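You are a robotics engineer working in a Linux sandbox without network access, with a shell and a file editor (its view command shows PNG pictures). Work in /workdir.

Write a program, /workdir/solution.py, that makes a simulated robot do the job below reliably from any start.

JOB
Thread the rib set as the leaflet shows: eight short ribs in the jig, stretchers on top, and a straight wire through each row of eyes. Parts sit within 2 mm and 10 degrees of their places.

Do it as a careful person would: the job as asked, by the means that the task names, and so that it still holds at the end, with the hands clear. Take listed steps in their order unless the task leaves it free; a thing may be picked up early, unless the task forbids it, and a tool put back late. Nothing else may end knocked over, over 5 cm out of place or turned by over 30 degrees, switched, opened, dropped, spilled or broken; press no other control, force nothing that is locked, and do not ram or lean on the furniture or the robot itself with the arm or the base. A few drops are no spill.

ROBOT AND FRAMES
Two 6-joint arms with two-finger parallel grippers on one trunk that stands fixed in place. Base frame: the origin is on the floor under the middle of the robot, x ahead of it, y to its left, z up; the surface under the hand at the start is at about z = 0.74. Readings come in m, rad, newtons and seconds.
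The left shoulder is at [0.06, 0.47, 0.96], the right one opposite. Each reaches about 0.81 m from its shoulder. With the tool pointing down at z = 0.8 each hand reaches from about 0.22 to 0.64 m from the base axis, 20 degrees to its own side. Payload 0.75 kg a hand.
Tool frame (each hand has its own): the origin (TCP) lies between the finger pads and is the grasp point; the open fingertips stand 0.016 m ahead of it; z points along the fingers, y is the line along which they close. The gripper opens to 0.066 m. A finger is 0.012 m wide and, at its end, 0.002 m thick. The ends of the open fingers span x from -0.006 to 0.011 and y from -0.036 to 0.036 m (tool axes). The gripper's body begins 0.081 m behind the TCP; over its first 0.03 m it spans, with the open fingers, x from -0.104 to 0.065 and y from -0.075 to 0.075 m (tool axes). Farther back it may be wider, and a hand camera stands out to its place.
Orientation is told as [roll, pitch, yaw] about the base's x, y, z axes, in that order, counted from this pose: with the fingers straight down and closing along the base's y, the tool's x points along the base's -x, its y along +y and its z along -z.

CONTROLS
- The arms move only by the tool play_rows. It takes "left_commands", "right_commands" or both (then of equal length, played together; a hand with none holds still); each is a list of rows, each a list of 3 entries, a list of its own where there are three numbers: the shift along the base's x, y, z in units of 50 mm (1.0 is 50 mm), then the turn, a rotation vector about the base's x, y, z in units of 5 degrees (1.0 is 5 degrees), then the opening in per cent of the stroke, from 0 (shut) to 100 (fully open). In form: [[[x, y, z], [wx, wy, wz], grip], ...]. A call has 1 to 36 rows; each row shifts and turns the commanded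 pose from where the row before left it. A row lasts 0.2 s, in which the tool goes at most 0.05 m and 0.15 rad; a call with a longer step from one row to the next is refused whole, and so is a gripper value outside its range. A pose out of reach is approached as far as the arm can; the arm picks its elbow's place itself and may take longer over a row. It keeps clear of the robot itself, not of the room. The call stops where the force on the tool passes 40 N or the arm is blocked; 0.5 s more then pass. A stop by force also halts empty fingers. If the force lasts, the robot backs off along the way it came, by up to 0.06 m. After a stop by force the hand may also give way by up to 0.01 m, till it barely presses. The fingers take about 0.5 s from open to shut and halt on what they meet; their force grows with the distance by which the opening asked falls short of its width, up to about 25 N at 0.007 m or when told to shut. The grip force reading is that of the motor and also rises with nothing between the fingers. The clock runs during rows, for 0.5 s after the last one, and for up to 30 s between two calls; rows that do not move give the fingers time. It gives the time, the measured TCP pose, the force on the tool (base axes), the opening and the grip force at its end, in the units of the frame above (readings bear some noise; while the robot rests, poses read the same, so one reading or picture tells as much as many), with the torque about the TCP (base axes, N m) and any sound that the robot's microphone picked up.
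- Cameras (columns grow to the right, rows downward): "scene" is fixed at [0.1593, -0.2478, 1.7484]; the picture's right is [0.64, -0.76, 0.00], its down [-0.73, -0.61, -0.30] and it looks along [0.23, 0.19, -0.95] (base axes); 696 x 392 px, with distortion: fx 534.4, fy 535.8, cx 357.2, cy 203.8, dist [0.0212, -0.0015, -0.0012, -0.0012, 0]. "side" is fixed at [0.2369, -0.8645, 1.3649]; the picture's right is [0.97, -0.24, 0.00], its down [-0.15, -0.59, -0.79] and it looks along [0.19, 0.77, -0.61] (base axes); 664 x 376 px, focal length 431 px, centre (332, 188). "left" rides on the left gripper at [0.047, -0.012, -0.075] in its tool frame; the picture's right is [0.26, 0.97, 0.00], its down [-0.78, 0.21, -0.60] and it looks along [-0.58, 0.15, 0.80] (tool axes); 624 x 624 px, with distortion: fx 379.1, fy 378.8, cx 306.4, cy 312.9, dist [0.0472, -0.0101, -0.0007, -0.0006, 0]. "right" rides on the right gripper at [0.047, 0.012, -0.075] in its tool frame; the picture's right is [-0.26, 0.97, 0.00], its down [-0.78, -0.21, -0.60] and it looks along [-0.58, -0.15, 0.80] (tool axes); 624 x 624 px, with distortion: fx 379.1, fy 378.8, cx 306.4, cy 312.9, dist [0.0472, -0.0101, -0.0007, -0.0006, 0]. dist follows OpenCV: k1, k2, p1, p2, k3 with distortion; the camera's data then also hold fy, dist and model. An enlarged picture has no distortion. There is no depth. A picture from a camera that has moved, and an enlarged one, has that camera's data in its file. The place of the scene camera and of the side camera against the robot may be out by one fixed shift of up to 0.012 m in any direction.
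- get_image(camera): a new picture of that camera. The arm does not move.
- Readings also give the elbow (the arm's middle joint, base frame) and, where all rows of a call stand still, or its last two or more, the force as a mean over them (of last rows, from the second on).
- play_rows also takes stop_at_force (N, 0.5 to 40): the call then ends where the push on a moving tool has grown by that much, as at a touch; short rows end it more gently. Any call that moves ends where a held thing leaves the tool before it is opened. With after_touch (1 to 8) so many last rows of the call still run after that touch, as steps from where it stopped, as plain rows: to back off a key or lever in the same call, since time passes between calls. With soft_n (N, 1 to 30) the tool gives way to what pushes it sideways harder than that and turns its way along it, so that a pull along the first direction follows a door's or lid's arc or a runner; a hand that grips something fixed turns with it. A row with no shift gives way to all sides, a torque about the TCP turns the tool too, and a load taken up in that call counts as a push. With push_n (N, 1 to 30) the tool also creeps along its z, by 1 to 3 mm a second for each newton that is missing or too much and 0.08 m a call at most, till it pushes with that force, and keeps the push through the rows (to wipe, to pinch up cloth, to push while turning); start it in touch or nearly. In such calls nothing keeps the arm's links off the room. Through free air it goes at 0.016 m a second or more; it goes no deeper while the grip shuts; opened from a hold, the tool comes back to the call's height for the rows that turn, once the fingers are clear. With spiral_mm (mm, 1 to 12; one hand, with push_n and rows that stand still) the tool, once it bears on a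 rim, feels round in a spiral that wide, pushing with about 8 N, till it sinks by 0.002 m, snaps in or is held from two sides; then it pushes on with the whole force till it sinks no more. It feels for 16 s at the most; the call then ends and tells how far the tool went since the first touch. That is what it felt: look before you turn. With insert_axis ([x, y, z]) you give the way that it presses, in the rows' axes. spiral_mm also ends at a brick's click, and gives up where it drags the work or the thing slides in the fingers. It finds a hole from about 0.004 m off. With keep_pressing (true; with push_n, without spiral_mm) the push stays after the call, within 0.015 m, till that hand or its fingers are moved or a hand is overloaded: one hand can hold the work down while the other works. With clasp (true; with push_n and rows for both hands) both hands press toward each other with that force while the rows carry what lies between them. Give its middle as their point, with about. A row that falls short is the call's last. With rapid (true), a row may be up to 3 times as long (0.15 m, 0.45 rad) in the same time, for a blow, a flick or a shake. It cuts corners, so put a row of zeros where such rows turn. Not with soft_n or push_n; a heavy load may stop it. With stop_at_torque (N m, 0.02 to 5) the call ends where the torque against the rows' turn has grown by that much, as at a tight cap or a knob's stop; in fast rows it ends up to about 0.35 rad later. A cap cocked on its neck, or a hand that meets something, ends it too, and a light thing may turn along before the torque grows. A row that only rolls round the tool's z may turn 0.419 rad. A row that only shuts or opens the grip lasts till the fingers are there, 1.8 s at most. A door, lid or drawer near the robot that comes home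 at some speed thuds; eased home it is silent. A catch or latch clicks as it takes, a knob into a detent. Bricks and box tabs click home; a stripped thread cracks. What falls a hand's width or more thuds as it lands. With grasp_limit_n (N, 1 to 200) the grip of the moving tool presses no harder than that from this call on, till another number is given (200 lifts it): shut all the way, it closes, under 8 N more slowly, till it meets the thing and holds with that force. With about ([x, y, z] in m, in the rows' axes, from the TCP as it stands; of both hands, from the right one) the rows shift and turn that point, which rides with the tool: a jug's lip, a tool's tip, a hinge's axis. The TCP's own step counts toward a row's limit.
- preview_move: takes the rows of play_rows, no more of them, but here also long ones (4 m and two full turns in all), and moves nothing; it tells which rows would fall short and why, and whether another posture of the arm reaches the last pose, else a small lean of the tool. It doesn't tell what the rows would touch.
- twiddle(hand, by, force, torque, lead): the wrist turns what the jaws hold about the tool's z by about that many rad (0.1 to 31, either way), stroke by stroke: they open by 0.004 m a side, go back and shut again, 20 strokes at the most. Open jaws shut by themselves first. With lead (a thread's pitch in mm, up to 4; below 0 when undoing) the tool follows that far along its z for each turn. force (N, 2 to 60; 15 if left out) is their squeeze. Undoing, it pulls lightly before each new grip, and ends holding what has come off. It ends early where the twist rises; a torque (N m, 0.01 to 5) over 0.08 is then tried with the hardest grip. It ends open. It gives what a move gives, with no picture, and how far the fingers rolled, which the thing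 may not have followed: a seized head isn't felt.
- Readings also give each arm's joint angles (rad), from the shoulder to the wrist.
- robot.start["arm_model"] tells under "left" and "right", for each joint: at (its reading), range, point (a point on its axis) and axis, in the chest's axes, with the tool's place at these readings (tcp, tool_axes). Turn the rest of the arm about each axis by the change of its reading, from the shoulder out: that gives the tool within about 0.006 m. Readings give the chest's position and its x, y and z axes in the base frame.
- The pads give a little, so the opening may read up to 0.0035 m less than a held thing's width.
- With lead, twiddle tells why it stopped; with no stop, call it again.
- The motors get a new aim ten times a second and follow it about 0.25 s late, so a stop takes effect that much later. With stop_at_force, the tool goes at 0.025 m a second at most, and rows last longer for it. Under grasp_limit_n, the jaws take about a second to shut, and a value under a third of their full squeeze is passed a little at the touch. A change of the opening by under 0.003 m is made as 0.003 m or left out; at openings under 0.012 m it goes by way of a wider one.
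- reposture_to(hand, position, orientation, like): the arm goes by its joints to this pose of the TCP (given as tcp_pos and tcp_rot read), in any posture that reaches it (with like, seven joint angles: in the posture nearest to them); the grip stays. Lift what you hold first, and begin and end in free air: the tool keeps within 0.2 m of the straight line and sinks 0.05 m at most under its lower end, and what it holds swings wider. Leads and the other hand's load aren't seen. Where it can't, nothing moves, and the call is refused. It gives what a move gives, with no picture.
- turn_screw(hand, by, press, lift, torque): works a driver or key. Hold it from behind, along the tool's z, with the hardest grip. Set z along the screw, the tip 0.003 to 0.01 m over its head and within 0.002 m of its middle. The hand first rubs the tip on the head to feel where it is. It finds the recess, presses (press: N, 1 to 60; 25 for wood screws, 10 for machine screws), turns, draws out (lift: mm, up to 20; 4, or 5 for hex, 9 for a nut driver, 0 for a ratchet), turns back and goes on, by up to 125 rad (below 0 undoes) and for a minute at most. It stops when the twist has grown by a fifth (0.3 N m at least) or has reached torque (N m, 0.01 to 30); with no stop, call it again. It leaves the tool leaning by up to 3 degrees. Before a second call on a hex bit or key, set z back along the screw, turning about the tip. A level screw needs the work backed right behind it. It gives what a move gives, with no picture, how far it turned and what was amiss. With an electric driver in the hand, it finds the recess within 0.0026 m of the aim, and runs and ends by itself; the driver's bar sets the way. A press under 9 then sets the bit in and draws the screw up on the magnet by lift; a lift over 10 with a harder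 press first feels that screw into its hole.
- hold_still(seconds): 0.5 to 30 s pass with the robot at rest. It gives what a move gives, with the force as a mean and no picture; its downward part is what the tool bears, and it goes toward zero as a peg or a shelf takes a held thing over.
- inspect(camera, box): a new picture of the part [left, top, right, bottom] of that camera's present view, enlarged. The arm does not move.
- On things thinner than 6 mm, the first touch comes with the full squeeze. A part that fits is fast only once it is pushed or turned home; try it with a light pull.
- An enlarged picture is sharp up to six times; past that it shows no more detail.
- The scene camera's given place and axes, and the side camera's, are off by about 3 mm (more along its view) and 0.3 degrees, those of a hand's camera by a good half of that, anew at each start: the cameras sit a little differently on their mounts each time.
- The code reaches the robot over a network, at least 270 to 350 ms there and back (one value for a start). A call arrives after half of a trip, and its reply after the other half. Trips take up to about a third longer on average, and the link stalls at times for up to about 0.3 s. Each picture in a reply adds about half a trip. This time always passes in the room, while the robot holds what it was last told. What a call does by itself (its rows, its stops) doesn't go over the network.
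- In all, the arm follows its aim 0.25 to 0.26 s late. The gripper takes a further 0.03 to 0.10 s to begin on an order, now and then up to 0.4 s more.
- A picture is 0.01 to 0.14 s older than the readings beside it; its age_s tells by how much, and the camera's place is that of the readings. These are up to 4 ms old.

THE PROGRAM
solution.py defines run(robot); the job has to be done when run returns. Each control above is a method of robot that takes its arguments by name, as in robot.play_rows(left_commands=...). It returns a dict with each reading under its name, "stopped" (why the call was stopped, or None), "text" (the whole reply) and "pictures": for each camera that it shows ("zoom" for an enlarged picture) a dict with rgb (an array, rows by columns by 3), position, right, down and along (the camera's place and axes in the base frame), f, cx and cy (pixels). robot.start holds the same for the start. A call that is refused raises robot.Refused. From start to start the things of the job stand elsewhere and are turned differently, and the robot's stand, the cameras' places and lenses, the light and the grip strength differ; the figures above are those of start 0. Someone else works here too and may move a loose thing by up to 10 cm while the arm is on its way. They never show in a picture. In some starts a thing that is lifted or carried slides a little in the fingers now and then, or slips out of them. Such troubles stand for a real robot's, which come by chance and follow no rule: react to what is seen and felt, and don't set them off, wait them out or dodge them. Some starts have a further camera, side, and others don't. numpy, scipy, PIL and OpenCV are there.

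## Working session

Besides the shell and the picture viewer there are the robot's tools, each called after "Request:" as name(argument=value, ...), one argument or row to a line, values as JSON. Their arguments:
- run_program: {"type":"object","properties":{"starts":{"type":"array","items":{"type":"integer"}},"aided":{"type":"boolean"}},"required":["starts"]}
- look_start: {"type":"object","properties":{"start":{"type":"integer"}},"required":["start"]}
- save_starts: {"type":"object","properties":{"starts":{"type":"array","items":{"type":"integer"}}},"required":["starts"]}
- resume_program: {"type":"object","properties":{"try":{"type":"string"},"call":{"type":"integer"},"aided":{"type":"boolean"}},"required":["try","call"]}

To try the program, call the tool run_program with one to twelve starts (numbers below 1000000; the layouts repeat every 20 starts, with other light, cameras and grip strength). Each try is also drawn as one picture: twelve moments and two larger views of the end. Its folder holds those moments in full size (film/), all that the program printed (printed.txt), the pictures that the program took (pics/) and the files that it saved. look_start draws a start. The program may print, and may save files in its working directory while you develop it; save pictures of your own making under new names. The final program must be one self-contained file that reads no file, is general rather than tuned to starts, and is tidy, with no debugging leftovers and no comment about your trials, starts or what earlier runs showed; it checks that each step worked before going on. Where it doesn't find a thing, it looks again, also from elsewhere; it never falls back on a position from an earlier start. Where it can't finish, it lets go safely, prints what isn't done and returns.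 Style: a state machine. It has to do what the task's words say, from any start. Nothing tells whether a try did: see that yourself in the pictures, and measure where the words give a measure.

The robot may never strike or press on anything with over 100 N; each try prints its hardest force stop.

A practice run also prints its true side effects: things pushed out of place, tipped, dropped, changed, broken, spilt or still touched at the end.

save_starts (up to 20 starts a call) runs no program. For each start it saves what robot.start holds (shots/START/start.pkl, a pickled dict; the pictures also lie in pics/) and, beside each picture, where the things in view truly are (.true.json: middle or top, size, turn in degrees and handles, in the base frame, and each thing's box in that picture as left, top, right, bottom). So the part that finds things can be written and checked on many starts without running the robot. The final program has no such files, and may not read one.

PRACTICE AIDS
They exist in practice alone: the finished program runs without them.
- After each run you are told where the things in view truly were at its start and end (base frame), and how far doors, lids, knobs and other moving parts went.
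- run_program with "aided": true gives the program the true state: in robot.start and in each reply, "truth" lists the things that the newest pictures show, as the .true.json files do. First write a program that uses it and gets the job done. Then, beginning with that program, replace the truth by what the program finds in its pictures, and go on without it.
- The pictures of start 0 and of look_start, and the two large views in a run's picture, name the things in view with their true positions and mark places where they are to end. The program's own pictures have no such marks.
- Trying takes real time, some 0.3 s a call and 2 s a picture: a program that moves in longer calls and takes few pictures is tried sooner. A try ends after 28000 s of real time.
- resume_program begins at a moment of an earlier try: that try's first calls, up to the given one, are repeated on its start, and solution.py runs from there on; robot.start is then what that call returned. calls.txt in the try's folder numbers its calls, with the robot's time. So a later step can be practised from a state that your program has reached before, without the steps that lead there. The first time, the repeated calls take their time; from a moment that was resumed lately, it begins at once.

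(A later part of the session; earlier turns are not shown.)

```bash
python3 - <<'EOF'
def sub(path,a,b):
    s=open(path).read(); assert s.count(a)>=1,(path,a); open(path,'w').write(s.replace(a,b,1))
p1,p3='/workdir/src/p1_shapes.py','/workdir/src/p3_arm.py'
sub(p1,'import functools','import contextlib\nimport functools')
sub(p3,'''    def put(self, rest):
        self.rest, self.stay, self.wander = rest, self.stay + 1, 100.0
''','''    def place_by(self, colours):
        """Takes a new rough pose from a colour map, and tells whether that shows one."""
        score, rest = colours.find(self.tint, *self.half_size)
        if score > 0.45:
            self.rest, self.stay, self.wander = rest, self.stay + 1, 100.0
        return score > 0.45
''')
sub(p3,'''        if fit.share > 0.7:
            self.mount = inverse(camera @ fit.pose)
        return fit.share > 0.7''','''        self.calibrated = fit.share > 0.7
        if self.calibrated:
            self.mount = inverse(camera @ fit.pose)
        return self.calibrated''')
sub(p3,'''self.servo, self.load, self.mate, self.squeeze = Servo(), None, None, Rib.squeeze''','''self.servo, self.load, self.mate, self.squeeze, self.calibrated = Servo(), None, None, Rib.squeeze, False''')
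h='/workdir/src/harness.py'
sub(h,'others=(),kind=None):','others=(),kind=None,seed=0):')
s=open(h).read()
a=s.index('def _sl(*a):'); b=s.index('def _pts(p)')
s=s[:a]+'''def _ft(*a):
    r=_fitting(*a)
    if r is not None: _log('  fitting',a[2],'%.1f'%r)
    return r
_fitting=fitting; fitting=_ft
'''+s[b:]
s=s.replace("_wrap(Job,'inspect_load'","_wrap(Bench,'inspect_load'").replace("_wrap(Job,'fit_part',lambda s,r,p,*a,**k:_log('  part',p.name,apply(p.place,_pts(p)).ravel(),'roll %.1f'%np.degrees(p.place[2,1])))","_wrap(Part,'fit',lambda p,r,*a,**k:_log('  part',p.name,apply(p.place,_pts(p)).ravel(),'roll %.1f'%np.degrees(p.place[2,1])))\n_wrap(Rib,'seated',lambda p,r,k:_log('  SEATED',k,r,(apply(inverse(jig_seat(k))@p.place,[(-100,0,0),(120,0,0)])-[(-100,0,0),(120,0,0)]).ravel()))\n_wrap(Bench,'make_sure',lambda s,r,a,t,rel:_log('  doubt',a.name[0],t.name,'%.1f'%s.atlas.doubt(t,a,a.solve(t.rest@rel))))\n_wrap(Thing,'place_by',lambda t,r,c:_log('  PLACE',t.name,r,None if t.rest is None else (t.rest[:2,3],heading(t.rest))))")
s=s.replace("_wrap(Job,'fit_end',lambda s,r,w,*a:_log('  END',r,apply(w.place,(0,0,0))))","_wrap(Part,'fit_along',lambda w,r,*a:_log('  ALONG',r,apply(w.place,(0,0,0))))")
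s=s.replace("not in('run','overhang')","not in('run','overhang','carry_on')")
open(h,'w').write(s)
EOF
cat > sim.py <<'EOF'
"""Kinematic dry run (no vision): checks plans and paths on all layouts."""
from dv import *
import main
def truth(n):
    out={}
    for cam in ('scene','left','right','side'):
        if not os.path.exists(f'shots/{n}/pics/000_{cam}.true.json'): continue
        t=json.load(open(f'shots/{n}/pics/000_{cam}.true.json')); L=t if isinstance(t,list) else t.get('things',t)
        for x in L: out[x['name']]=x
    return out
VAN=Bench.vantage; WW=Job.watch_wire; ARC=Arm.arc; TIMED=Arm.timed
class Rob:
    class Refused(Exception): pass
    def __init__(s,start): s.start=start; s.rows=0
def setup(n,moves={}):
    start=pickle.load(open(f'shots/{n}/start.pkl','rb')); T=truth(n); rob=Rob(start); job=Job(rob); notes=[]
    for th,nm in zip((job.jig,job.rack,job.wire_rack),('threading jig','long rib holder','wire holder')):
        x=T.get(nm) or dict(centre=np.array(T['threading jig']['centre'])+[0,-.3,0],yaw=-90); d=moves.get(th.name,(0,0,0))
        th.rest=shift(x['centre'][0]*1e3+d[0],x['centre'][1]*1e3+d[1],TABLE)@turn('z',d[2]+x['yaw']+(90 if th is not job.wire_rack else 0)); th.wander=100
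    job.ribs=[Rib(job.rack,shift(0,y,RACK_SEAT)@turn('z',180*(k in(2,5)))) for k,y in enumerate(RACK_SLOTS)]
    worst={'room':9,'low':999}
    def drive(s,rows,free):
        rob.rows+=len(rows); s.tool=s._end; s.joints=s.solve(s.tool)
    def tm(s,tools,pace):
        p=TIMED(s,tools,pace); s._end=tools[-1]; rm=s.room(*tools); worst['room']=min(worst['room'],rm); rm<-.03 and notes.append(('ROOM',np.round(min(map(s.solve,tools),key=lambda q:s.room(s.chain(q)[0])),2))); worst['dq']=max(worst.get('dq',0),np.abs(np.diff(p,axis=0)).max()); return p
    def arc(s,g):
        r=ARC(s,g)
        if len(r)>30: notes.append('via')
        return r
    Arm.timed=tm; Arm.drive=drive; Arm.arc=arc
    def grip(s,o): s.opening=o; s.width=max(o,1.8)
    Arm.grip=grip; Arm.view=lambda s,p=None:type('V',(),dict(arm=s,joints=s.joints,place=s.tool@s.mount,hidden=[]))()
    def sight(s,t,v): s.add(t,v.arm,v.joints,t.rest,spread(.2,.002)); return np.eye(4)
    Atlas.sight=sight; Part.fit=lambda *a:1; Part.fit_along=lambda *a:True; Bench.inspect_load=lambda s,a:a.view()
    Bench.guesses=lambda s,t:iter([1])
    def van(s,arms,thing,spots,targets):
        arm,rel=VAN(s,arms,thing,spots,targets); c=(rel@arm.mount)[:3,3]
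        k=int(np.argmin([np.linalg.norm(c-p) for p in spots]))
        x='%s%s%d:%.2f/%.2f'%(arm.name[0],thing.name[0],k,s.ease(arm,thing,rel),arm.sees(rel,targets).mean())
        if x not in notes: notes.append(x)
        return arm,rel
    Bench.vantage=van
    def ww(s,arm):
        try: WW(s,arm)
        except AttributeError: pass
        if s.overhang()<5: s.part.place=wire_seat(s.row)
        return True
    Job.watch_wire=ww
    return job,rob,notes,worst
def dry(n,moves={}):
    job,rob,notes,worst=setup(n,moves); nm='survey'
    try:
        job.overview(job.rack,[job.left]); job.overview(job.jig,job.arms if 0 else [job.left])
        state=job.choose
        while state:
            nm=state.__name__; state=state()
            if nm=='pass_rib': notes.append('H')
    except Trouble as e: notes.append((nm,str(e)))
    print(n,moves or '','rows',rob.rows,'room %.2f dq %.2f'%(worst['room'],worst['dq']),*notes,flush=True)
if __name__=='__main__':
    for n in map(int,sys.argv[1:]): dry(n)
EOF
./build.sh && (python3 sim.py 0 1 2 3 4 > tmp/s1.txt 2>&1 & python3 sim.py 5 6 8 10 11 > tmp/s2.txt 2>&1; wait; cat tmp/s1.txt tmp/s2.txt)
```

```text
0  rows 2027 room 0.17 dq 0.20 lr0:0.40/0.84 lj0:0.40/0.84 rj1:0.40/0.84 H H H rw1:0.40/1.00 rj0:0.40/1.00 lj0:0.29/1.00 lj3:0.29/1.00 lj0:0.37/1.00 rj1:0.40/1.00 lj1:0.40/1.00 lj0:0.40/1.00 lj0:0.39/1.00
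1  rows 1788 room 0.30 dq 0.19 lr3:0.40/0.84 lj0:0.40/0.84 rj1:0.40/0.84 H rw1:0.40/1.00 rj1:0.40/1.00 lj0:0.40/1.00 lj0:0.30/1.00 rj0:0.40/1.00 lj0:0.33/1.00
2  rows 1647 room 0.05 dq 0.19 lr3:0.23/0.84 lj0:0.40/0.84 rj1:0.40/0.84 rw1:0.40/1.00 rj0:0.26/0.88 rj4:0.29/1.00 lj0:0.39/1.00 lj3:0.40/1.00 lj0:0.40/1.00 rj0:0.40/1.00 rj1:0.40/1.00
3  rows 1632 room 0.14 dq 0.16 lr1:0.38/0.84 lj0:0.40/0.84 rj1:0.40/0.84 rw1:0.40/1.00 rj1:0.28/1.00 rj1:0.40/1.00 lj0:0.40/1.00 rj0:0.40/1.00
4  rows 1985 room 0.21 dq 0.18 lr3:0.21/0.84 lj0:0.40/0.84 rj1:0.40/0.84 H H H rw1:0.40/1.00 rj0:0.40/1.00 lj0:0.36/1.00 lj1:0.27/1.00 lj0:0.40/1.00 lj0:0.35/1.00 rj1:0.40/1.00 lj1:0.40/1.00 lj0:0.39/1.00
5  rows 1624 room 0.27 dq 0.16 lr3:0.38/0.84 lj0:0.40/0.84 rj1:0.40/0.84 rw1:0.40/1.00 rj0:0.40/0.88 rj1:0.40/1.00 lj0:0.40/1.00 lj0:0.31/1.00 rj0:0.40/1.00
6  rows 2198 room 0.26 dq 0.21 lr0:0.40/0.84 lj0:0.40/0.84 rj1:0.40/0.84 H H H H H rw1:0.40/1.00 rj0:0.40/1.00 rj0:0.38/1.00 lj0:0.30/1.00 lj5:0.29/1.00 rj1:0.31/1.00 lj0:0.39/1.00 lj0:0.40/1.00
8  rows 1629 room 0.22 dq 0.18 lr3:0.40/0.84 lj0:0.40/0.84 rj1:0.40/0.84 rw1:0.40/1.00 rj0:0.40/0.88 rj0:0.26/1.00 lj0:0.40/1.00 lj5:0.40/1.00 rj0:0.40/1.00 rj1:0.40/1.00 lj0:0.39/1.00
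10  rows 1761 room 0.12 dq 0.19 lr3:0.26/0.84 lj0:0.40/0.84 rj1:0.40/0.84 H rw1:0.40/1.00 rj1:0.40/1.00 rj1:0.30/1.00 lj0:0.40/1.00 lj0:0.26/1.00 lj0:0.34/1.00 rj0:0.40/1.00 lj0:0.39/1.00
11  rows 2094 room 0.26 dq 0.19 lr0:0.38/0.84 lj0:0.40/0.84 rj1:0.40/0.84 H H H H rw1:0.40/1.00 rj1:0.40/1.00 lj0:0.26/1.00 lj3:0.39/1.00 lj0:0.40/1.00 rj0:0.40/1.00 lj0:0.39/1.00 lj0:0.36/1.00
```

```bash
cd /workdir; ls; wc -l src/*.py; cat build.sh
```

```text
__pycache__
an1.py
an2.py
an3.py
an4.py
an5.py
an6.py
ba0.py
ba1.py
build.sh
devlib.py
dv.py
e1.py
e2.py
err1.py
fing.py
fing2.py
fing3.py
fing4.py
fing5.py
fing6.py
hold1.py
hold2.py
hold3.py
jig2.py
kin0.py
kin1.py
models.py
mont.py
pics
plot.py
replay.py
runlib.py
runs
shapefit.py
shots
show.py
sim.py
solution.py
src
start0
t1.py
t10.py
t11.py
t12.py
t2.py
t3.py
t4.py
t5.py
t6.py
t7.py
t8.py
t9.py
tmp
vis0.py
vis1.py
vis2.py
wh1.py
    97 src/harness.py
  1464 src/main.py
   211 src/p1_shapes.py
   316 src/p2_vision.py
   367 src/p3_arm.py
   105 src/p4_parts.py
   171 src/p5_bench.py
   294 src/p6_job.py
  3025 total
#!/bin/bash
cd /workdir
cat src/p[0-9]_*.py > src/main.py
if [ "$1" = final ]; then cp src/main.py solution.py; else cat src/main.py src/harness.py $1 > solution.py; fi
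python3 -m py_compile solution.py
```

```bash
cd /workdir; cat src/p1_shapes.py src/p2_vision.py
```

```text
"""Threads the rib set: eight ribs into the jig, then a wire through each row of eyes.

Lengths are in mm and poses are 4 x 4 matrices.  The hand cameras fit edge models of the jig, the holders and the
parts; from these fits the program learns how far each arm's readings lie from the truth, and from its own moves how
far each arm trails its command.  The class Job at the end is the state machine.
"""
import contextlib
import functools
import itertools

import cv2
import numpy as np
from scipy.linalg import block_diag, cho_factor, cho_solve, eigh
from scipy.ndimage import gaussian_filter1d, maximum_filter1d
from scipy.optimize import linear_sum_assignment
from scipy.spatial import ConvexHull
from scipy.spatial.transform import Rotation


# ---------------------------------------------------------------------------------------------------------- poses

def pose(rot=None, at=(0, 0, 0)):
    out = np.eye(4)
    if rot is not None:
        out[:3, :3] = rot
    out[:3, 3] = at
    return out


def shift(x=0, y=0, z=0):
    return pose(None, (x, y, z))


def spin(axis, rad):
    """The rotation about the axis 0, 1 or 2."""
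    out, a, b = np.eye(3), (axis + 1) % 3, (axis + 2) % 3
    out[a, a] = out[b, b] = np.cos(rad)
    out[b, a], out[a, b] = np.sin(rad), -np.sin(rad)
    return out


def turn(axis, degrees):
    return pose(spin("xyz".index(axis), np.radians(degrees)))


def inverse(t):
    return pose(t[:3, :3].T, -t[:3, :3].T @ t[:3, 3])


def apply(t, points):
    return np.asarray(points, float) @ t[:3, :3].T + t[:3, 3]


def rotvec(rot):
    return Rotation.from_matrix(rot).as_rotvec()


def from_twist(x):
    return pose(Rotation.from_rotvec(x[3:]).as_matrix(), x[:3])


def to_twist(t):
    return np.r_[t[:3, 3], rotvec(t[:3, :3])]


def adjoint(t):
    """Carries a small twist from a pose's own frame to the frame that it is given in."""
    out = block_diag(t[:3, :3], t[:3, :3])
    out[:3, 3:] = np.cross(t[:3, 3], t[:3, :3].T).T
    return out


def spread(mm, rad):
    """The covariance of a twist with these standard deviations."""
    return np.diag(np.r_[np.ones(3) * mm, np.ones(3) * rad] ** 2)


def carry(t, cov):
    return adjoint(t) @ cov @ adjoint(t).T


def heading(t):
    return np.degrees(np.arctan2(t[1, 0], t[0, 0]))


def on_table(t):
    """The nearest pose that stands flat on the table."""
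    return shift(t[0, 3], t[1, 3], TABLE) @ turn("z", heading(t))


# --------------------------------------------------------------------------------------------------------- shapes
# The jig and the holders have their origin on the table under their middle, and x along the parts that they hold.
# A rib has its origin on the rod's axis at the joint, x toward the top eye and z toward the stretcher.

TABLE = 740.5
JIG_SLOTS = (3.5 - np.arange(8)) * 22.0         # from the left to the right
RACK_SLOTS = (3.5 - np.arange(8)) * 24.0
WIRE_SLOTS = (18.0, -18.0)
JIG_SEAT, RACK_SEAT, WIRE_SEAT = 21.45, 20.7, 17.9
COMBS = ((135.0, 26.46), (-115.0, 32.0))        # x and top of the comb for the top eyes and for the stretcher eyes
COMB_END, GROOVE_DEPTH = 96.0, 5.75
RIB_TIP, RIB_EYE, STRETCHER_EYE, STRETCHER_HEIGHT = -144.8, 135.0, -115.3, 5.45
WIRE_END, WIRE_RADIUS = 110.0, 0.6
PAD_MIDDLE, FINGER_END = 3.5, 16.7              # along the tool's x and z
FINGER_THICKNESS, FINGER_SLOPE = 1.74, 24.1     # at its end, and of its outer face in degrees

NOTHING, PLATE, COMB, FINGER, WOOD, ROD, MASK = range(7)     # stuffs; a mask covers edges but has none


class Shape:
    """A set of convex solids, each given by its corners and its stuff."""

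    def __init__(self, solids):
        self.solids, edges = [], []
        for corners, stuff in solids:
            corners = np.asarray(corners, float)
            planes = ConvexHull(corners).equations
            planes = planes[np.unique(np.round(planes, 4) + 0.0, axis=0, return_index=True)[1]]
            touching = np.abs(corners @ planes[:, :3].T + planes[:, 3]) < 1e-4
            for a, b in itertools.combinations(range(len(planes)), 2):
                both = corners[touching[:, a] & touching[:, b]]
                if len(both) > 1 and stuff != MASK:
                    along = both @ np.cross(planes[a, :3], planes[b, :3])
                    edges.append((both[along.argmin()], both[along.argmax()]))
            self.solids.append((corners, planes, stuff))
        self.edges = np.array(edges)


def block(x0, x1, y0, y1, z0, z1, lead=0, cut=(0, 0, 0, 0)):
    """The corners of a box whose four sides are cut back by `cut` over the top `lead` of its height."""
    layers = [(z0, (0, 0, 0, 0)), (z1, cut)] + [(z1 - lead, (0, 0, 0, 0))] * (lead > 0)
    return [(x, y, z) for z, (a, b, c, d) in layers for x in (x0 + a, x1 - b) for y in (y0 + c, y1 - d)]


def rod(x0, x1, z, radius):
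    angles = (np.arange(8) + 0.5) * np.pi / 4
    return [(x, 1.03 * radius * np.cos(a), z + 1.03 * radius * np.sin(a)) for x in (x0, x1) for a in angles]


def eye(x, z):
    return [(x + 3.22 * np.cos(a), y, z + 3.22 * np.sin(a)) for y in (-1.17, 1.17) for a in np.arange(12) * np.pi / 6]


def teeth(slots, half_slot, half_length):
    """The stretches of a rail that its slots leave standing."""
    slots = np.sort(slots)
    return list(zip(np.r_[-half_length, slots + half_slot], np.r_[slots - half_slot, half_length]))


def rib_mask(y, z, way=1):
    """Covers a rib in a slot, so that its holder is fitted alike with and without it."""
    parts = block(RIB_TIP, 138.3, -1.9, 1.9, -2, 3.3), block(-119, 6, -1.9, 1.9, 2, 8.8)
    return [(np.array(part) * (way, 1, 1) + (0, y, z), MASK) for part in parts]


def jig_shape():
    solids = [(block(-159.8, 159.8, -104.9, 104.9, 0, 5.4), PLATE),
              (block(-154, -145.25, -COMB_END, COMB_END, 5.4, 26.46, 4, (0, 3, 0, 0)), COMB)]
    for x, top in COMBS:
        solids.append((block(x - 11, x + 11, -COMB_END, COMB_END, 5.4, 17.5), COMB))
        for a, b in teeth(JIG_SLOTS, 1.79, COMB_END):
            solids += [(block(x - 11, x - 0.87, a, b, 17.5, top, 4, (0, 2.2, 2.47, 2.47)), COMB),
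                       (block(x + 0.87, x + 11, a, b, 17.5, top, 4, (2.2, 0, 2.47, 2.47)), COMB),
                       (block(x - 0.87, x + 0.87, a, b, 17.5, top - GROOVE_DEPTH), COMB)]
        solids += [(block(x - 11, x - 5, y - 1.79, y + 1.79, 17.5, 19.9), COMB) for y in JIG_SLOTS]
    solids += [(block(138.47, 146, y - 1.79, y + 1.79, 17.5, 26.46, 4, (3, 0, 0, 0)), COMB) for y in JIG_SLOTS]
    return Shape(solids + [part for y in JIG_SLOTS for part in rib_mask(y, JIG_SEAT)])


def rack_shape():
    solids = [(block(-150, 150, -102.5, 102.5, 0, 7.8), WOOD)]
    for x in (-90, 90):
        solids.append((block(x - 5, x + 5, -94, 94, 7.8, 19.2), WOOD))
        solids += [(block(x - 5, x + 5, a, b, 19.2, 28.1, 1.2, (0, 0, 0.85, 0.85)), WOOD)
                   for a, b in teeth(RACK_SLOTS, 1.8, 94)]
    return Shape(solids + [part for y in RACK_SLOTS for way in (1, -1) for part in rib_mask(y, RACK_SEAT, way)])


def wire_rack_shape():
    solids = [(block(-115, 115, -37.5, 37.5, 0, 7.6), WOOD)]
    for x in (-70, 70):
        solids.append((block(x - 4, x + 4, -28, 28, 7.6, 17.2), WOOD))
        solids += [(block(x - 4, x + 4, a, b, 17.2, 19.7, 1.3, (0, 0, 1.1, 1.1)), WOOD)
                   for a, b in teeth(WIRE_SLOTS, 1, 28)]
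    return Shape(solids + [(block(-WIRE_END, WIRE_END, y - 1, y + 1, 17.2, 18.8), MASK) for y in WIRE_SLOTS])


def finger_solids(width, stuff, margin=0.0):
    outline = [(x, y, FINGER_END + margin) for x in (-1.42 - margin, 8.52 + margin)
               for y in (-margin, FINGER_THICKNESS + margin)]
    outline += [(x, y, -28.3) for x in (-17.4 - margin, 17.25 + margin) for y in (4.6 - margin, 21.9 + margin)]
    return [([(x, side * (width / 2 + y), z) for x, y, z in outline], stuff) for side in (-1, 1)]


def knuckle_solids(width):
    outline = ((17, -26), (23.5, -38), (26.5, -48), (26.5, -70), (-28, -70), (-17, -26))
    return [([(x, side * (width / 2 + y), z) for x, z in outline for y in ((16 - z) * 0.085, 34)], MASK)
            for side in (-1, 1)]


@functools.lru_cache(None)
def hand_mask(width):
    return Shape(finger_solids(width, MASK, 0.7) + knuckle_solids(width))


RIB = Shape([(rod(-141, 132.1, 0, 1.5), ROD), (rod(-112.4, -5.85, STRETCHER_HEIGHT, 1.27), ROD),
             (eye(RIB_EYE, 0), MASK), (eye(STRETCHER_EYE, STRETCHER_HEIGHT), MASK),
             (rod(RIB_TIP, -141, 0, 1.45), MASK), (block(-5.85, 5.63, -1.64, 1.64, -1.85, 7.63), MASK)])
RIB_MASK = Shape(rib_mask(0, 0))
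WIRE_MASK = Shape([(block(-WIRE_END, WIRE_END, -1, 1, -0.7, 0.9), MASK)])
COMB_MASK = Shape([(block(x - 11, x + 11, -COMB_END, COMB_END, 5.4, top), MASK) for x, top in COMBS])


# --------------------------------------------------------------------------------------------------------- vision

class View:
    """A picture with its camera.  `hidden` lists the shapes, with their poses to the camera, that cover parts of it."""

    def __init__(self, picture, place=None, hidden=()):
        self.rgb = np.asarray(picture["rgb"])
        self.height, self.width = self.rgb.shape[:2]
        self.f = np.array([picture["f"], picture.get("fy") or picture["f"]], float)
        self.centre = np.array([picture["cx"], picture["cy"]], float)
        self.dist = np.zeros(5) if picture.get("dist") is None else np.array(picture["dist"], float)
        self.place = self.stated_place(picture) if place is None else place
        self.hidden = list(hidden)
        self.tone = np.log(cv2.GaussianBlur(self.rgb.astype(np.float32), (0, 0), 0.7) + 60)
        self.arm = self.joints = None

    @staticmethod
    def stated_place(picture):
        axes = np.array([picture["right"], picture["down"], picture["along"]], float).T
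        return pose(Rotation.from_matrix(axes).as_matrix(), np.array(picture["position"]) * 1000)

    def project(self, points):
        x, y = np.moveaxis(points[..., :2] / np.maximum(points[..., 2:], 1e-3), -1, 0)
        r = np.minimum(x * x + y * y, 2.5)
        k1, k2, p1, p2, k3 = self.dist
        x, y, gain = np.clip(x, -5, 5), np.clip(y, -5, 5), 1 + r * (k1 + r * (k2 + r * k3))
        bent = [x * gain + 2 * p1 * x * y + p2 * (r + 2 * x * x), y * gain + p1 * (r + 2 * y * y) + 2 * p2 * x * y]
        return np.stack(bent, -1) * self.f + self.centre

    def inside(self, pixels, margin=3):
        return ((pixels > margin) & (pixels < (self.width - 1 - margin, self.height - 1 - margin))).all(-1)

    def shows(self, points, others=()):
        """Which of the points, given to the camera, are in the picture and not covered."""
        points = np.reshape(points, (-1, 3))
        depth = cast(self.hidden + list(others), points / np.maximum(points[:, 2:], 1e-3))[0]
        return (points[:, 2] > 15) & self.inside(self.project(points)) & (depth > points[:, 2] - 0.3)

    def motion(self, points, normals):
        """How far each point moves along its normal in the picture for a twist in the camera's frame."""
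        pull = np.c_[normals, -(normals * points[:, :2]).sum(1) / points[:, 2]] * (self.f[0] / points[:, 2:])
        return np.c_[pull, np.cross(points, pull)]

    def across(self, pixels, normals, reach):
        """The tones along each normal, from -reach to reach pixels."""
        offsets, along = np.arange(-reach, reach + 1), normals[:, ::-1] * (1, -1)
        return sum(sample(self.tone, (pixels + k * along)[:, None] + offsets[:, None] * normals[:, None])
                   for k in (-2, 0, 2)) / 3


def sample(image, pixels):
    pixels = pixels.astype(np.float32)
    return cv2.remap(image, pixels[..., 0], pixels[..., 1], cv2.INTER_LINEAR, borderMode=cv2.BORDER_REPLICATE)


def cast(scene, rays):
    """The depth, normal and stuff of the first solid that each ray (x, y, 1) meets."""
    depth, normal, stuff = np.full(len(rays), np.inf), np.zeros((len(rays), 3)), np.zeros(len(rays), int)
    for shape, place in scene:
        origin, local = inverse(place)[:3, 3], rays @ place[:3, :3]
        for corners, planes, what in shape.solids:
            seen = apply(place, corners)
            near = np.arange(len(rays) if seen[:, 2].max() > 1 else 0)
            if seen[:, 2].min() > 1:
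                flat = seen[:, :2] / seen[:, 2:]
                (x0, y0), (x1, y1) = flat.min(0), flat.max(0)
                near = np.flatnonzero((rays[:, 0] >= x0) & (rays[:, 0] <= x1) & (rays[:, 1] >= y0) & (rays[:, 1] <= y1))
            if len(near):
                slope = local[near] @ planes[:, :3].T
                slope[slope == 0] = 1e-12
                meet = -(planes[:, :3] @ origin + planes[:, 3]) / slope
                entries = np.where(slope < 0, meet, -np.inf)
                entry = entries.max(1)
                hit = (entry < np.where(slope > 0, meet, np.inf).min(1)) & (entry > 0) & (entry < depth[near])
                near = near[hit]
                depth[near], normal[near], stuff[near] = entry[hit], planes[entries[hit].argmax(1), :3], what
    return depth, normal, stuff


def edge_tables():
    """For each pair of stuffs: the change of tone across their edge where it is known, and whether to use the edge."""
    change, usable = np.zeros((7, 7, 3)), np.ones((7, 7), bool)
    lighter, warmer = np.ones(3) / 3 ** 0.5, np.array([2, -1, -1]) / 6 ** 0.5
    for dark in (ROD, FINGER):
        change[dark], change[:, dark] = lighter, -lighter
    change[NOTHING, WOOD], change[WOOD, NOTHING] = warmer, -warmer
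    usable[MASK] = usable[:, MASK] = usable[FINGER, FINGER] = usable[ROD, ROD] = False
    return change, usable


TONE_CHANGE, USABLE = edge_tables()


class Edges:
    """Points on those edges of a shape that a view should show."""

    def __init__(self, view, shape, place, others, gap=7):
        self.view = view
        a, b = apply(place, shape.edges[:, 0]), apply(place, shape.edges[:, 1])
        low, high = np.zeros(len(a)), np.ones(len(a))
        (left, top), (right, bottom) = -view.centre / view.f, ((view.width, view.height) - view.centre) / view.f
        for plane in ((0, 0, 1, -15), (1, 0, -left, 0), (-1, 0, right, 0), (0, 1, -top, 0), (0, -1, bottom, 0)):
            da, db = a @ plane[:3] + plane[3], b @ plane[:3] + plane[3]
            cross = da / np.where(da == db, 1e-9, da - db)
            low, high = np.where(da < 0, np.maximum(low, cross), low), np.where(db < 0, np.minimum(high, cross), high)
            high[(da < 0) & (db < 0)] = -1
        a, b = (a + (b - a) * low[:, None])[high > low], (a + (b - a) * high[:, None])[high > low]
        span = (b[:, :2] / b[:, 2:] - a[:, :2] / a[:, 2:]) * view.f[0]
        length = np.linalg.norm(span, axis=1)
        count = np.where(length > 4, np.maximum(1, length // gap), 0).astype(int)
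        i = np.repeat(np.arange(len(a)), count)
        part = (np.arange(len(i)) - np.repeat(np.cumsum(count) - count, count) + 0.5) / count[i]
        part = part * a[i, 2] / (part * a[i, 2] + (1 - part) * b[i, 2])
        points, normals = a[i] + (b - a)[i] * part[:, None], span[i, ::-1] * (-1, 1) / length[i, None]
        aside = np.c_[normals, np.zeros(len(i))] / view.f[0]
        rays = np.concatenate([points / points[:, 2:] + aside * step for step in (-1.5, -0.02, 0.02, 1.5)])
        depth, face, stuff = cast([(shape, place), *others, *view.hidden], rays)
        depth, face, stuff = depth.reshape(4, -1), face.reshape(4, -1, 3), stuff.reshape(4, -1)
        alike, flat = stuff[:-1] == stuff[1:], np.abs(face[:-1] - face[1:]).sum(2) < 0.3
        keep = (np.abs(depth[1:3].min(0) - points[:, 2]) < 0.5) & alike[0] & alike[2]
        keep &= ~alike[1] | (flat[0] & ~flat[1] & flat[2])
        keep &= USABLE[stuff[1], stuff[2]] & view.inside(view.project(points))
        self.points, self.normals = apply(inverse(place), points[keep]), normals[keep]
        self.pixels, self.stuff = view.project(points[keep]), stuff[1:3, keep]

    def __len__(self):
        return len(self.points)

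    def strength(self, reach):
        """How much of an edge of the right kind there is at each offset from -reach - 1 to reach + 1."""
        tones = self.view.across(self.pixels, self.normals, reach + 2)
        step, wanted = tones[:, 2:] - tones[:, :-2], TONE_CHANGE[self.stuff[0], self.stuff[1]]
        signed = np.einsum("ijk,ik->ij", step, wanted)
        return np.where(wanted.any(1)[:, None], signed, np.linalg.norm(step, axis=2)) / 1.73


class Ridges:
    """Points on the axis of a wire where a view should show it, as a thin bright line."""

    def __init__(self, view, shape, place, others, stations=np.arange(3 - WIRE_END, WIRE_END - 2)):
        points = np.outer(stations, (1, 0, 0))
        self.shown = view.shows(apply(place, points), others)
        self.view, self.points = view, points[self.shown]
        seen = apply(place, self.points)
        self.pixels = view.project(seen)
        along = view.project(seen + place[:3, 0]) - self.pixels
        self.normals = along[:, ::-1] * (-1, 1) / np.linalg.norm(along, axis=1, keepdims=True)
        self.flank = np.minimum(np.rint(WIRE_RADIUS * view.f[0] / seen[:, 2] + 1.5), 12).astype(int)

    def __len__(self):
        return len(self.points)

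    def strength(self, reach):
        """How much brighter than both its flanks each offset from -reach - 1 to reach + 1 is."""
        light = self.view.across(self.pixels, self.normals, reach + 13).mean(2)
        rows, at = np.arange(len(light))[:, None], np.arange(12, 2 * reach + 15)
        flanks = [light[rows, at + way * self.flank[:, None]] for way in (-1, 1)]
        return light[:, at] - np.maximum(*flanks)


def wire_end(view, place, way, others):
    """How far a wire's end at this side reaches past where `place` has it, or None if the view doesn't show that."""
    past = np.arange(-30, 30, 0.25)
    line = Ridges(view, None, place, others, way * (WIRE_END + past))
    if len(line) < 40:
        return None
    past, bright = past[line.shown], line.strength(1).max(1)
    last = np.cumsum(np.minimum(bright, 0.14) - 0.07).argmax()
    clear = 10 < last < len(past) - 10 and past[last + 10] - past[last - 10] < 5.5
    return past[last] + 0.5 if clear else None


def fitting(view, place, x, z, length, others):
    """How far along a rib's dark rod a shiny fitting lies from where `place` has it, or None if it doesn't show."""
    past = np.arange(30, -30, -0.2)
    points = apply(place, np.outer(past, (1, 0, 0))[:, None] + [(x, y, z + 0.5) for y in (-0.5, 0, 0.5)])
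    light = sample(view.tone, view.project(points)).mean(2)
    shown = view.shows(points, others).reshape(-1, 3).all(1)
    busy = past[2:-2][(np.abs(light[4:] - light[:-4]).min(1) > 0.09) & shown[4:] & shown[:-4]]
    for first in busy:
        stretch = busy[(busy <= first) & (busy > first - 1.35 * length)]
        if len(stretch) > 9 and first - stretch[-1] > length - 5:
            return (first + stretch[-1]) / 2
    return None


def summits(strength):
    middle = strength[:, 1:-1]
    return np.where((middle > strength[:, :-2]) & (middle >= strength[:, 2:]), middle, 0)


def candidates(strength, reach):
    """The offsets of the four strongest peaks on each line, and how much each can be trusted."""
    peaks, rows = summits(strength), np.arange(len(strength))[:, None]
    order = np.argsort(-peaks, 1)[:, :4]
    a, b, c = (strength[rows, order + k] for k in range(3))
    fine = np.clip(0.5 * (a - c) / np.minimum(a - 2 * b + c, -1e-6), -0.5, 0.5)
    return order - reach + fine, np.clip((peaks[rows, order] - 0.012) / 0.04, 0, 1)


def search(strength, motion, reach, rng):
    """The unit-normal step that lays the points on the strongest peaks, by a cross-entropy search."""
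    chosen = rng.permutation(len(motion))[:400]
    score = np.sqrt(np.clip((summits(strength[chosen]) - 0.012) / 0.12, 0, 1)).astype(np.float32)
    motion, offsets = motion[chosen].astype(np.float32), np.arange(2 * reach + 1)
    pool = rng.normal(size=(2500, 6)) * 1.3
    for blur in np.geomspace(max(reach / 6, 1.5), 1.2, 7):
        soft = (score[:, None] * np.exp(-0.5 * ((offsets[:, None] - offsets) / blur) ** 2).astype(np.float32)).max(2)
        soft -= 0.7 * soft.mean(1, keepdims=True)
        soft[:, [0, -1]] = 0
        at = np.clip(np.rint(pool.astype(np.float32) @ motion.T).astype(int) + reach, 0, 2 * reach)
        value = soft.ravel()[at + np.arange(len(soft)) * len(offsets)].mean(1) - 0.002 * (pool ** 2).sum(1)
        best = pool[np.argsort(-value)[:40]]
        step = np.linalg.cholesky(np.linalg.inv(motion.T @ motion / len(motion) / (0.45 * blur) ** 2 + 4 * np.eye(6)))
        pool = np.r_[best, np.repeat(best, 20, 0) + rng.normal(size=(800, 6)) @ step.T]
    return best[0]


class Fit:
    """Fits a shape to one or more views, from a guess of its pose with a covariance in the shape's own frame.

    `sights` pairs each view with the pose of the guess's frame to its camera.  `share` is the part of the expected
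    edges that was found, and `weakest` that part among the edges that fix the worst-supported direction.
    """

    TRUST = 1.5     # in one edge point, per square pixel

    def __init__(self, shape, sights, guess, cov, others=(), kind=Edges, seed=0):
        self.shape, self.sights, self.others, self.kind = shape, sights, others, kind
        self.pose, self.info, self.count, self.share, self.weakest = guess, np.zeros((6, 6)), 0, 0.0, 0.0
        rng, prior = np.random.default_rng(seed), np.linalg.inv(cov)
        for scale in (1, 0.3):
            marks, root = self.marks(), np.linalg.cholesky(cov) * scale
            if not marks:
                return
            motion = self.motion(marks) @ root
            reach = int(min(70, 3.2 * np.percentile(np.linalg.norm(motion, axis=1), 85)))
            if reach > 3:
                strength = np.concatenate([part.strength(reach + 2) for part, _ in marks])
                self.pose = self.pose @ from_twist(root @ search(strength, motion, reach + 2, rng))
        for reach in (5, 3):
            marks = self.marks()
            if not marks:
                return
            offsets, trust = candidates(np.concatenate([part.strength(reach) for part, _ in marks]), reach)
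            for width in np.maximum(np.array([0.6, 0.45, 0.33, 0.25, 0.2]) * reach, 1):
                miss = offsets - self.moved(marks)[:, None]
                weight = trust / (1 + (miss / width) ** 2) ** 2
                miss, weight = miss[np.arange(len(miss)), weight.argmax(1)], weight.max(1)
                motion = self.motion(marks)
                self.info = self.TRUST * motion.T @ (motion * weight[:, None])
                pull = self.TRUST * motion.T @ (weight * miss) - prior @ to_twist(inverse(guess) @ self.pose)
                self.pose = self.pose @ from_twist(np.linalg.solve(self.info + prior, pull))
        self.count, self.share, self.weights, self.found = len(weight), weight.mean(), weight, marks
        self.weakest = eigh(self.info + prior, self.TRUST * motion.T @ motion + prior, eigvals_only=True)[0]
        self.cov = np.linalg.inv(self.info + prior)

    def marks(self):
        marks = [(self.kind(view, self.shape, frame @ self.pose, [(s, frame @ t) for s, t in self.others]), frame)
                 for view, frame in self.sights]
        return [(part, frame) for part, frame in marks if len(part) > 3]

    def motion(self, marks):
        return np.concatenate([part.view.motion(apply(frame @ self.pose, part.points), part.normals)
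                               @ adjoint(frame @ self.pose) for part, frame in marks])

    def moved(self, marks):
        return np.concatenate([((part.view.project(apply(frame @ self.pose, part.points)) - part.pixels)
                                * part.normals).sum(1) for part, frame in marks])


class ColourMap:
    """The table from above, as several views show it: how much each cell looks like table, wood or bare metal."""

    CELL, CORNER, SIZE = 4.0, np.array([130.0, -680.0]), (160, 330)
    TINTS = {"table": (0.0, 0.0), "wood": (0.62, -0.2), "metal": (0.33, 0.24)}      # red and blue, against the table

    def __init__(self, views):
        cells = self.CORNER + self.CELL * np.stack(np.indices(self.SIZE), -1)
        ground = np.dstack([cells, np.full(self.SIZE, TABLE + 7)])
        self.votes = {name: np.zeros(self.SIZE, np.float32) for name in self.TINTS}
        total = np.full(self.SIZE, 0.3, np.float32)
        for view in views:
            points = apply(inverse(view.place), ground)
            colour = np.log(sample(cv2.blur(view.rgb, (3, 3)), view.project(points)) + 4.0)
            tint, light = colour[..., [0, 2]] - colour[..., [1]], colour[..., 1]
            seen = view.shows(points).reshape(self.SIZE)
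            green = seen & (tint[..., 0] < -0.18) & (tint[..., 1] < -0.08) & (light > 3.8)
            if green.sum() < 200:
                continue
            tint, light = tint - np.median(tint[green], 0), light - np.median(light[green])
            away = np.stack([np.linalg.norm(tint - centre, axis=-1) for centre in self.TINTS.values()])
            seen &= (away.min(0) < 0.25) & (light > np.where(away.argmin(0) == 2, -0.1, -0.6))
            for k, name in enumerate(self.TINTS):
                self.votes[name] += seen & (away.argmin(0) == k)
            total += seen
        for name in self.TINTS:
            self.votes[name] /= total

    def find(self, tint, half_length, half_width):
        """The best place for a board of this tint and size with table around it, and its score up to 1."""
        radius = int((np.hypot(half_length, half_width) + 30) / self.CELL)
        grid = self.CELL * (np.stack(np.indices((2 * radius + 1,) * 2), -1) - radius)
        inner = 2 * self.votes[tint] - sum(self.votes.values())
        outer = self.votes["table"] - self.votes[tint]
        best = (-1, None)
        for angle in np.arange(-90, 90, 2.5):
            beyond = (np.abs(grid @ turn("z", angle)[:2, :2]) - (half_length, half_width)).max(-1)
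            score = sum(0.5 * cv2.filter2D(votes, -1, (part / part.sum()).astype(np.float32), borderType=0)
                        for votes, part in ((inner, beyond < -2), (outer, (beyond > 2) & (beyond < 26))))
            if score.max() > best[0]:
                x, y = self.CORNER + self.CELL * np.array(np.unravel_index(score.argmax(), self.SIZE))
                best = (float(score.max()), shift(x, y, TABLE) @ turn("z", angle))
        return best
```

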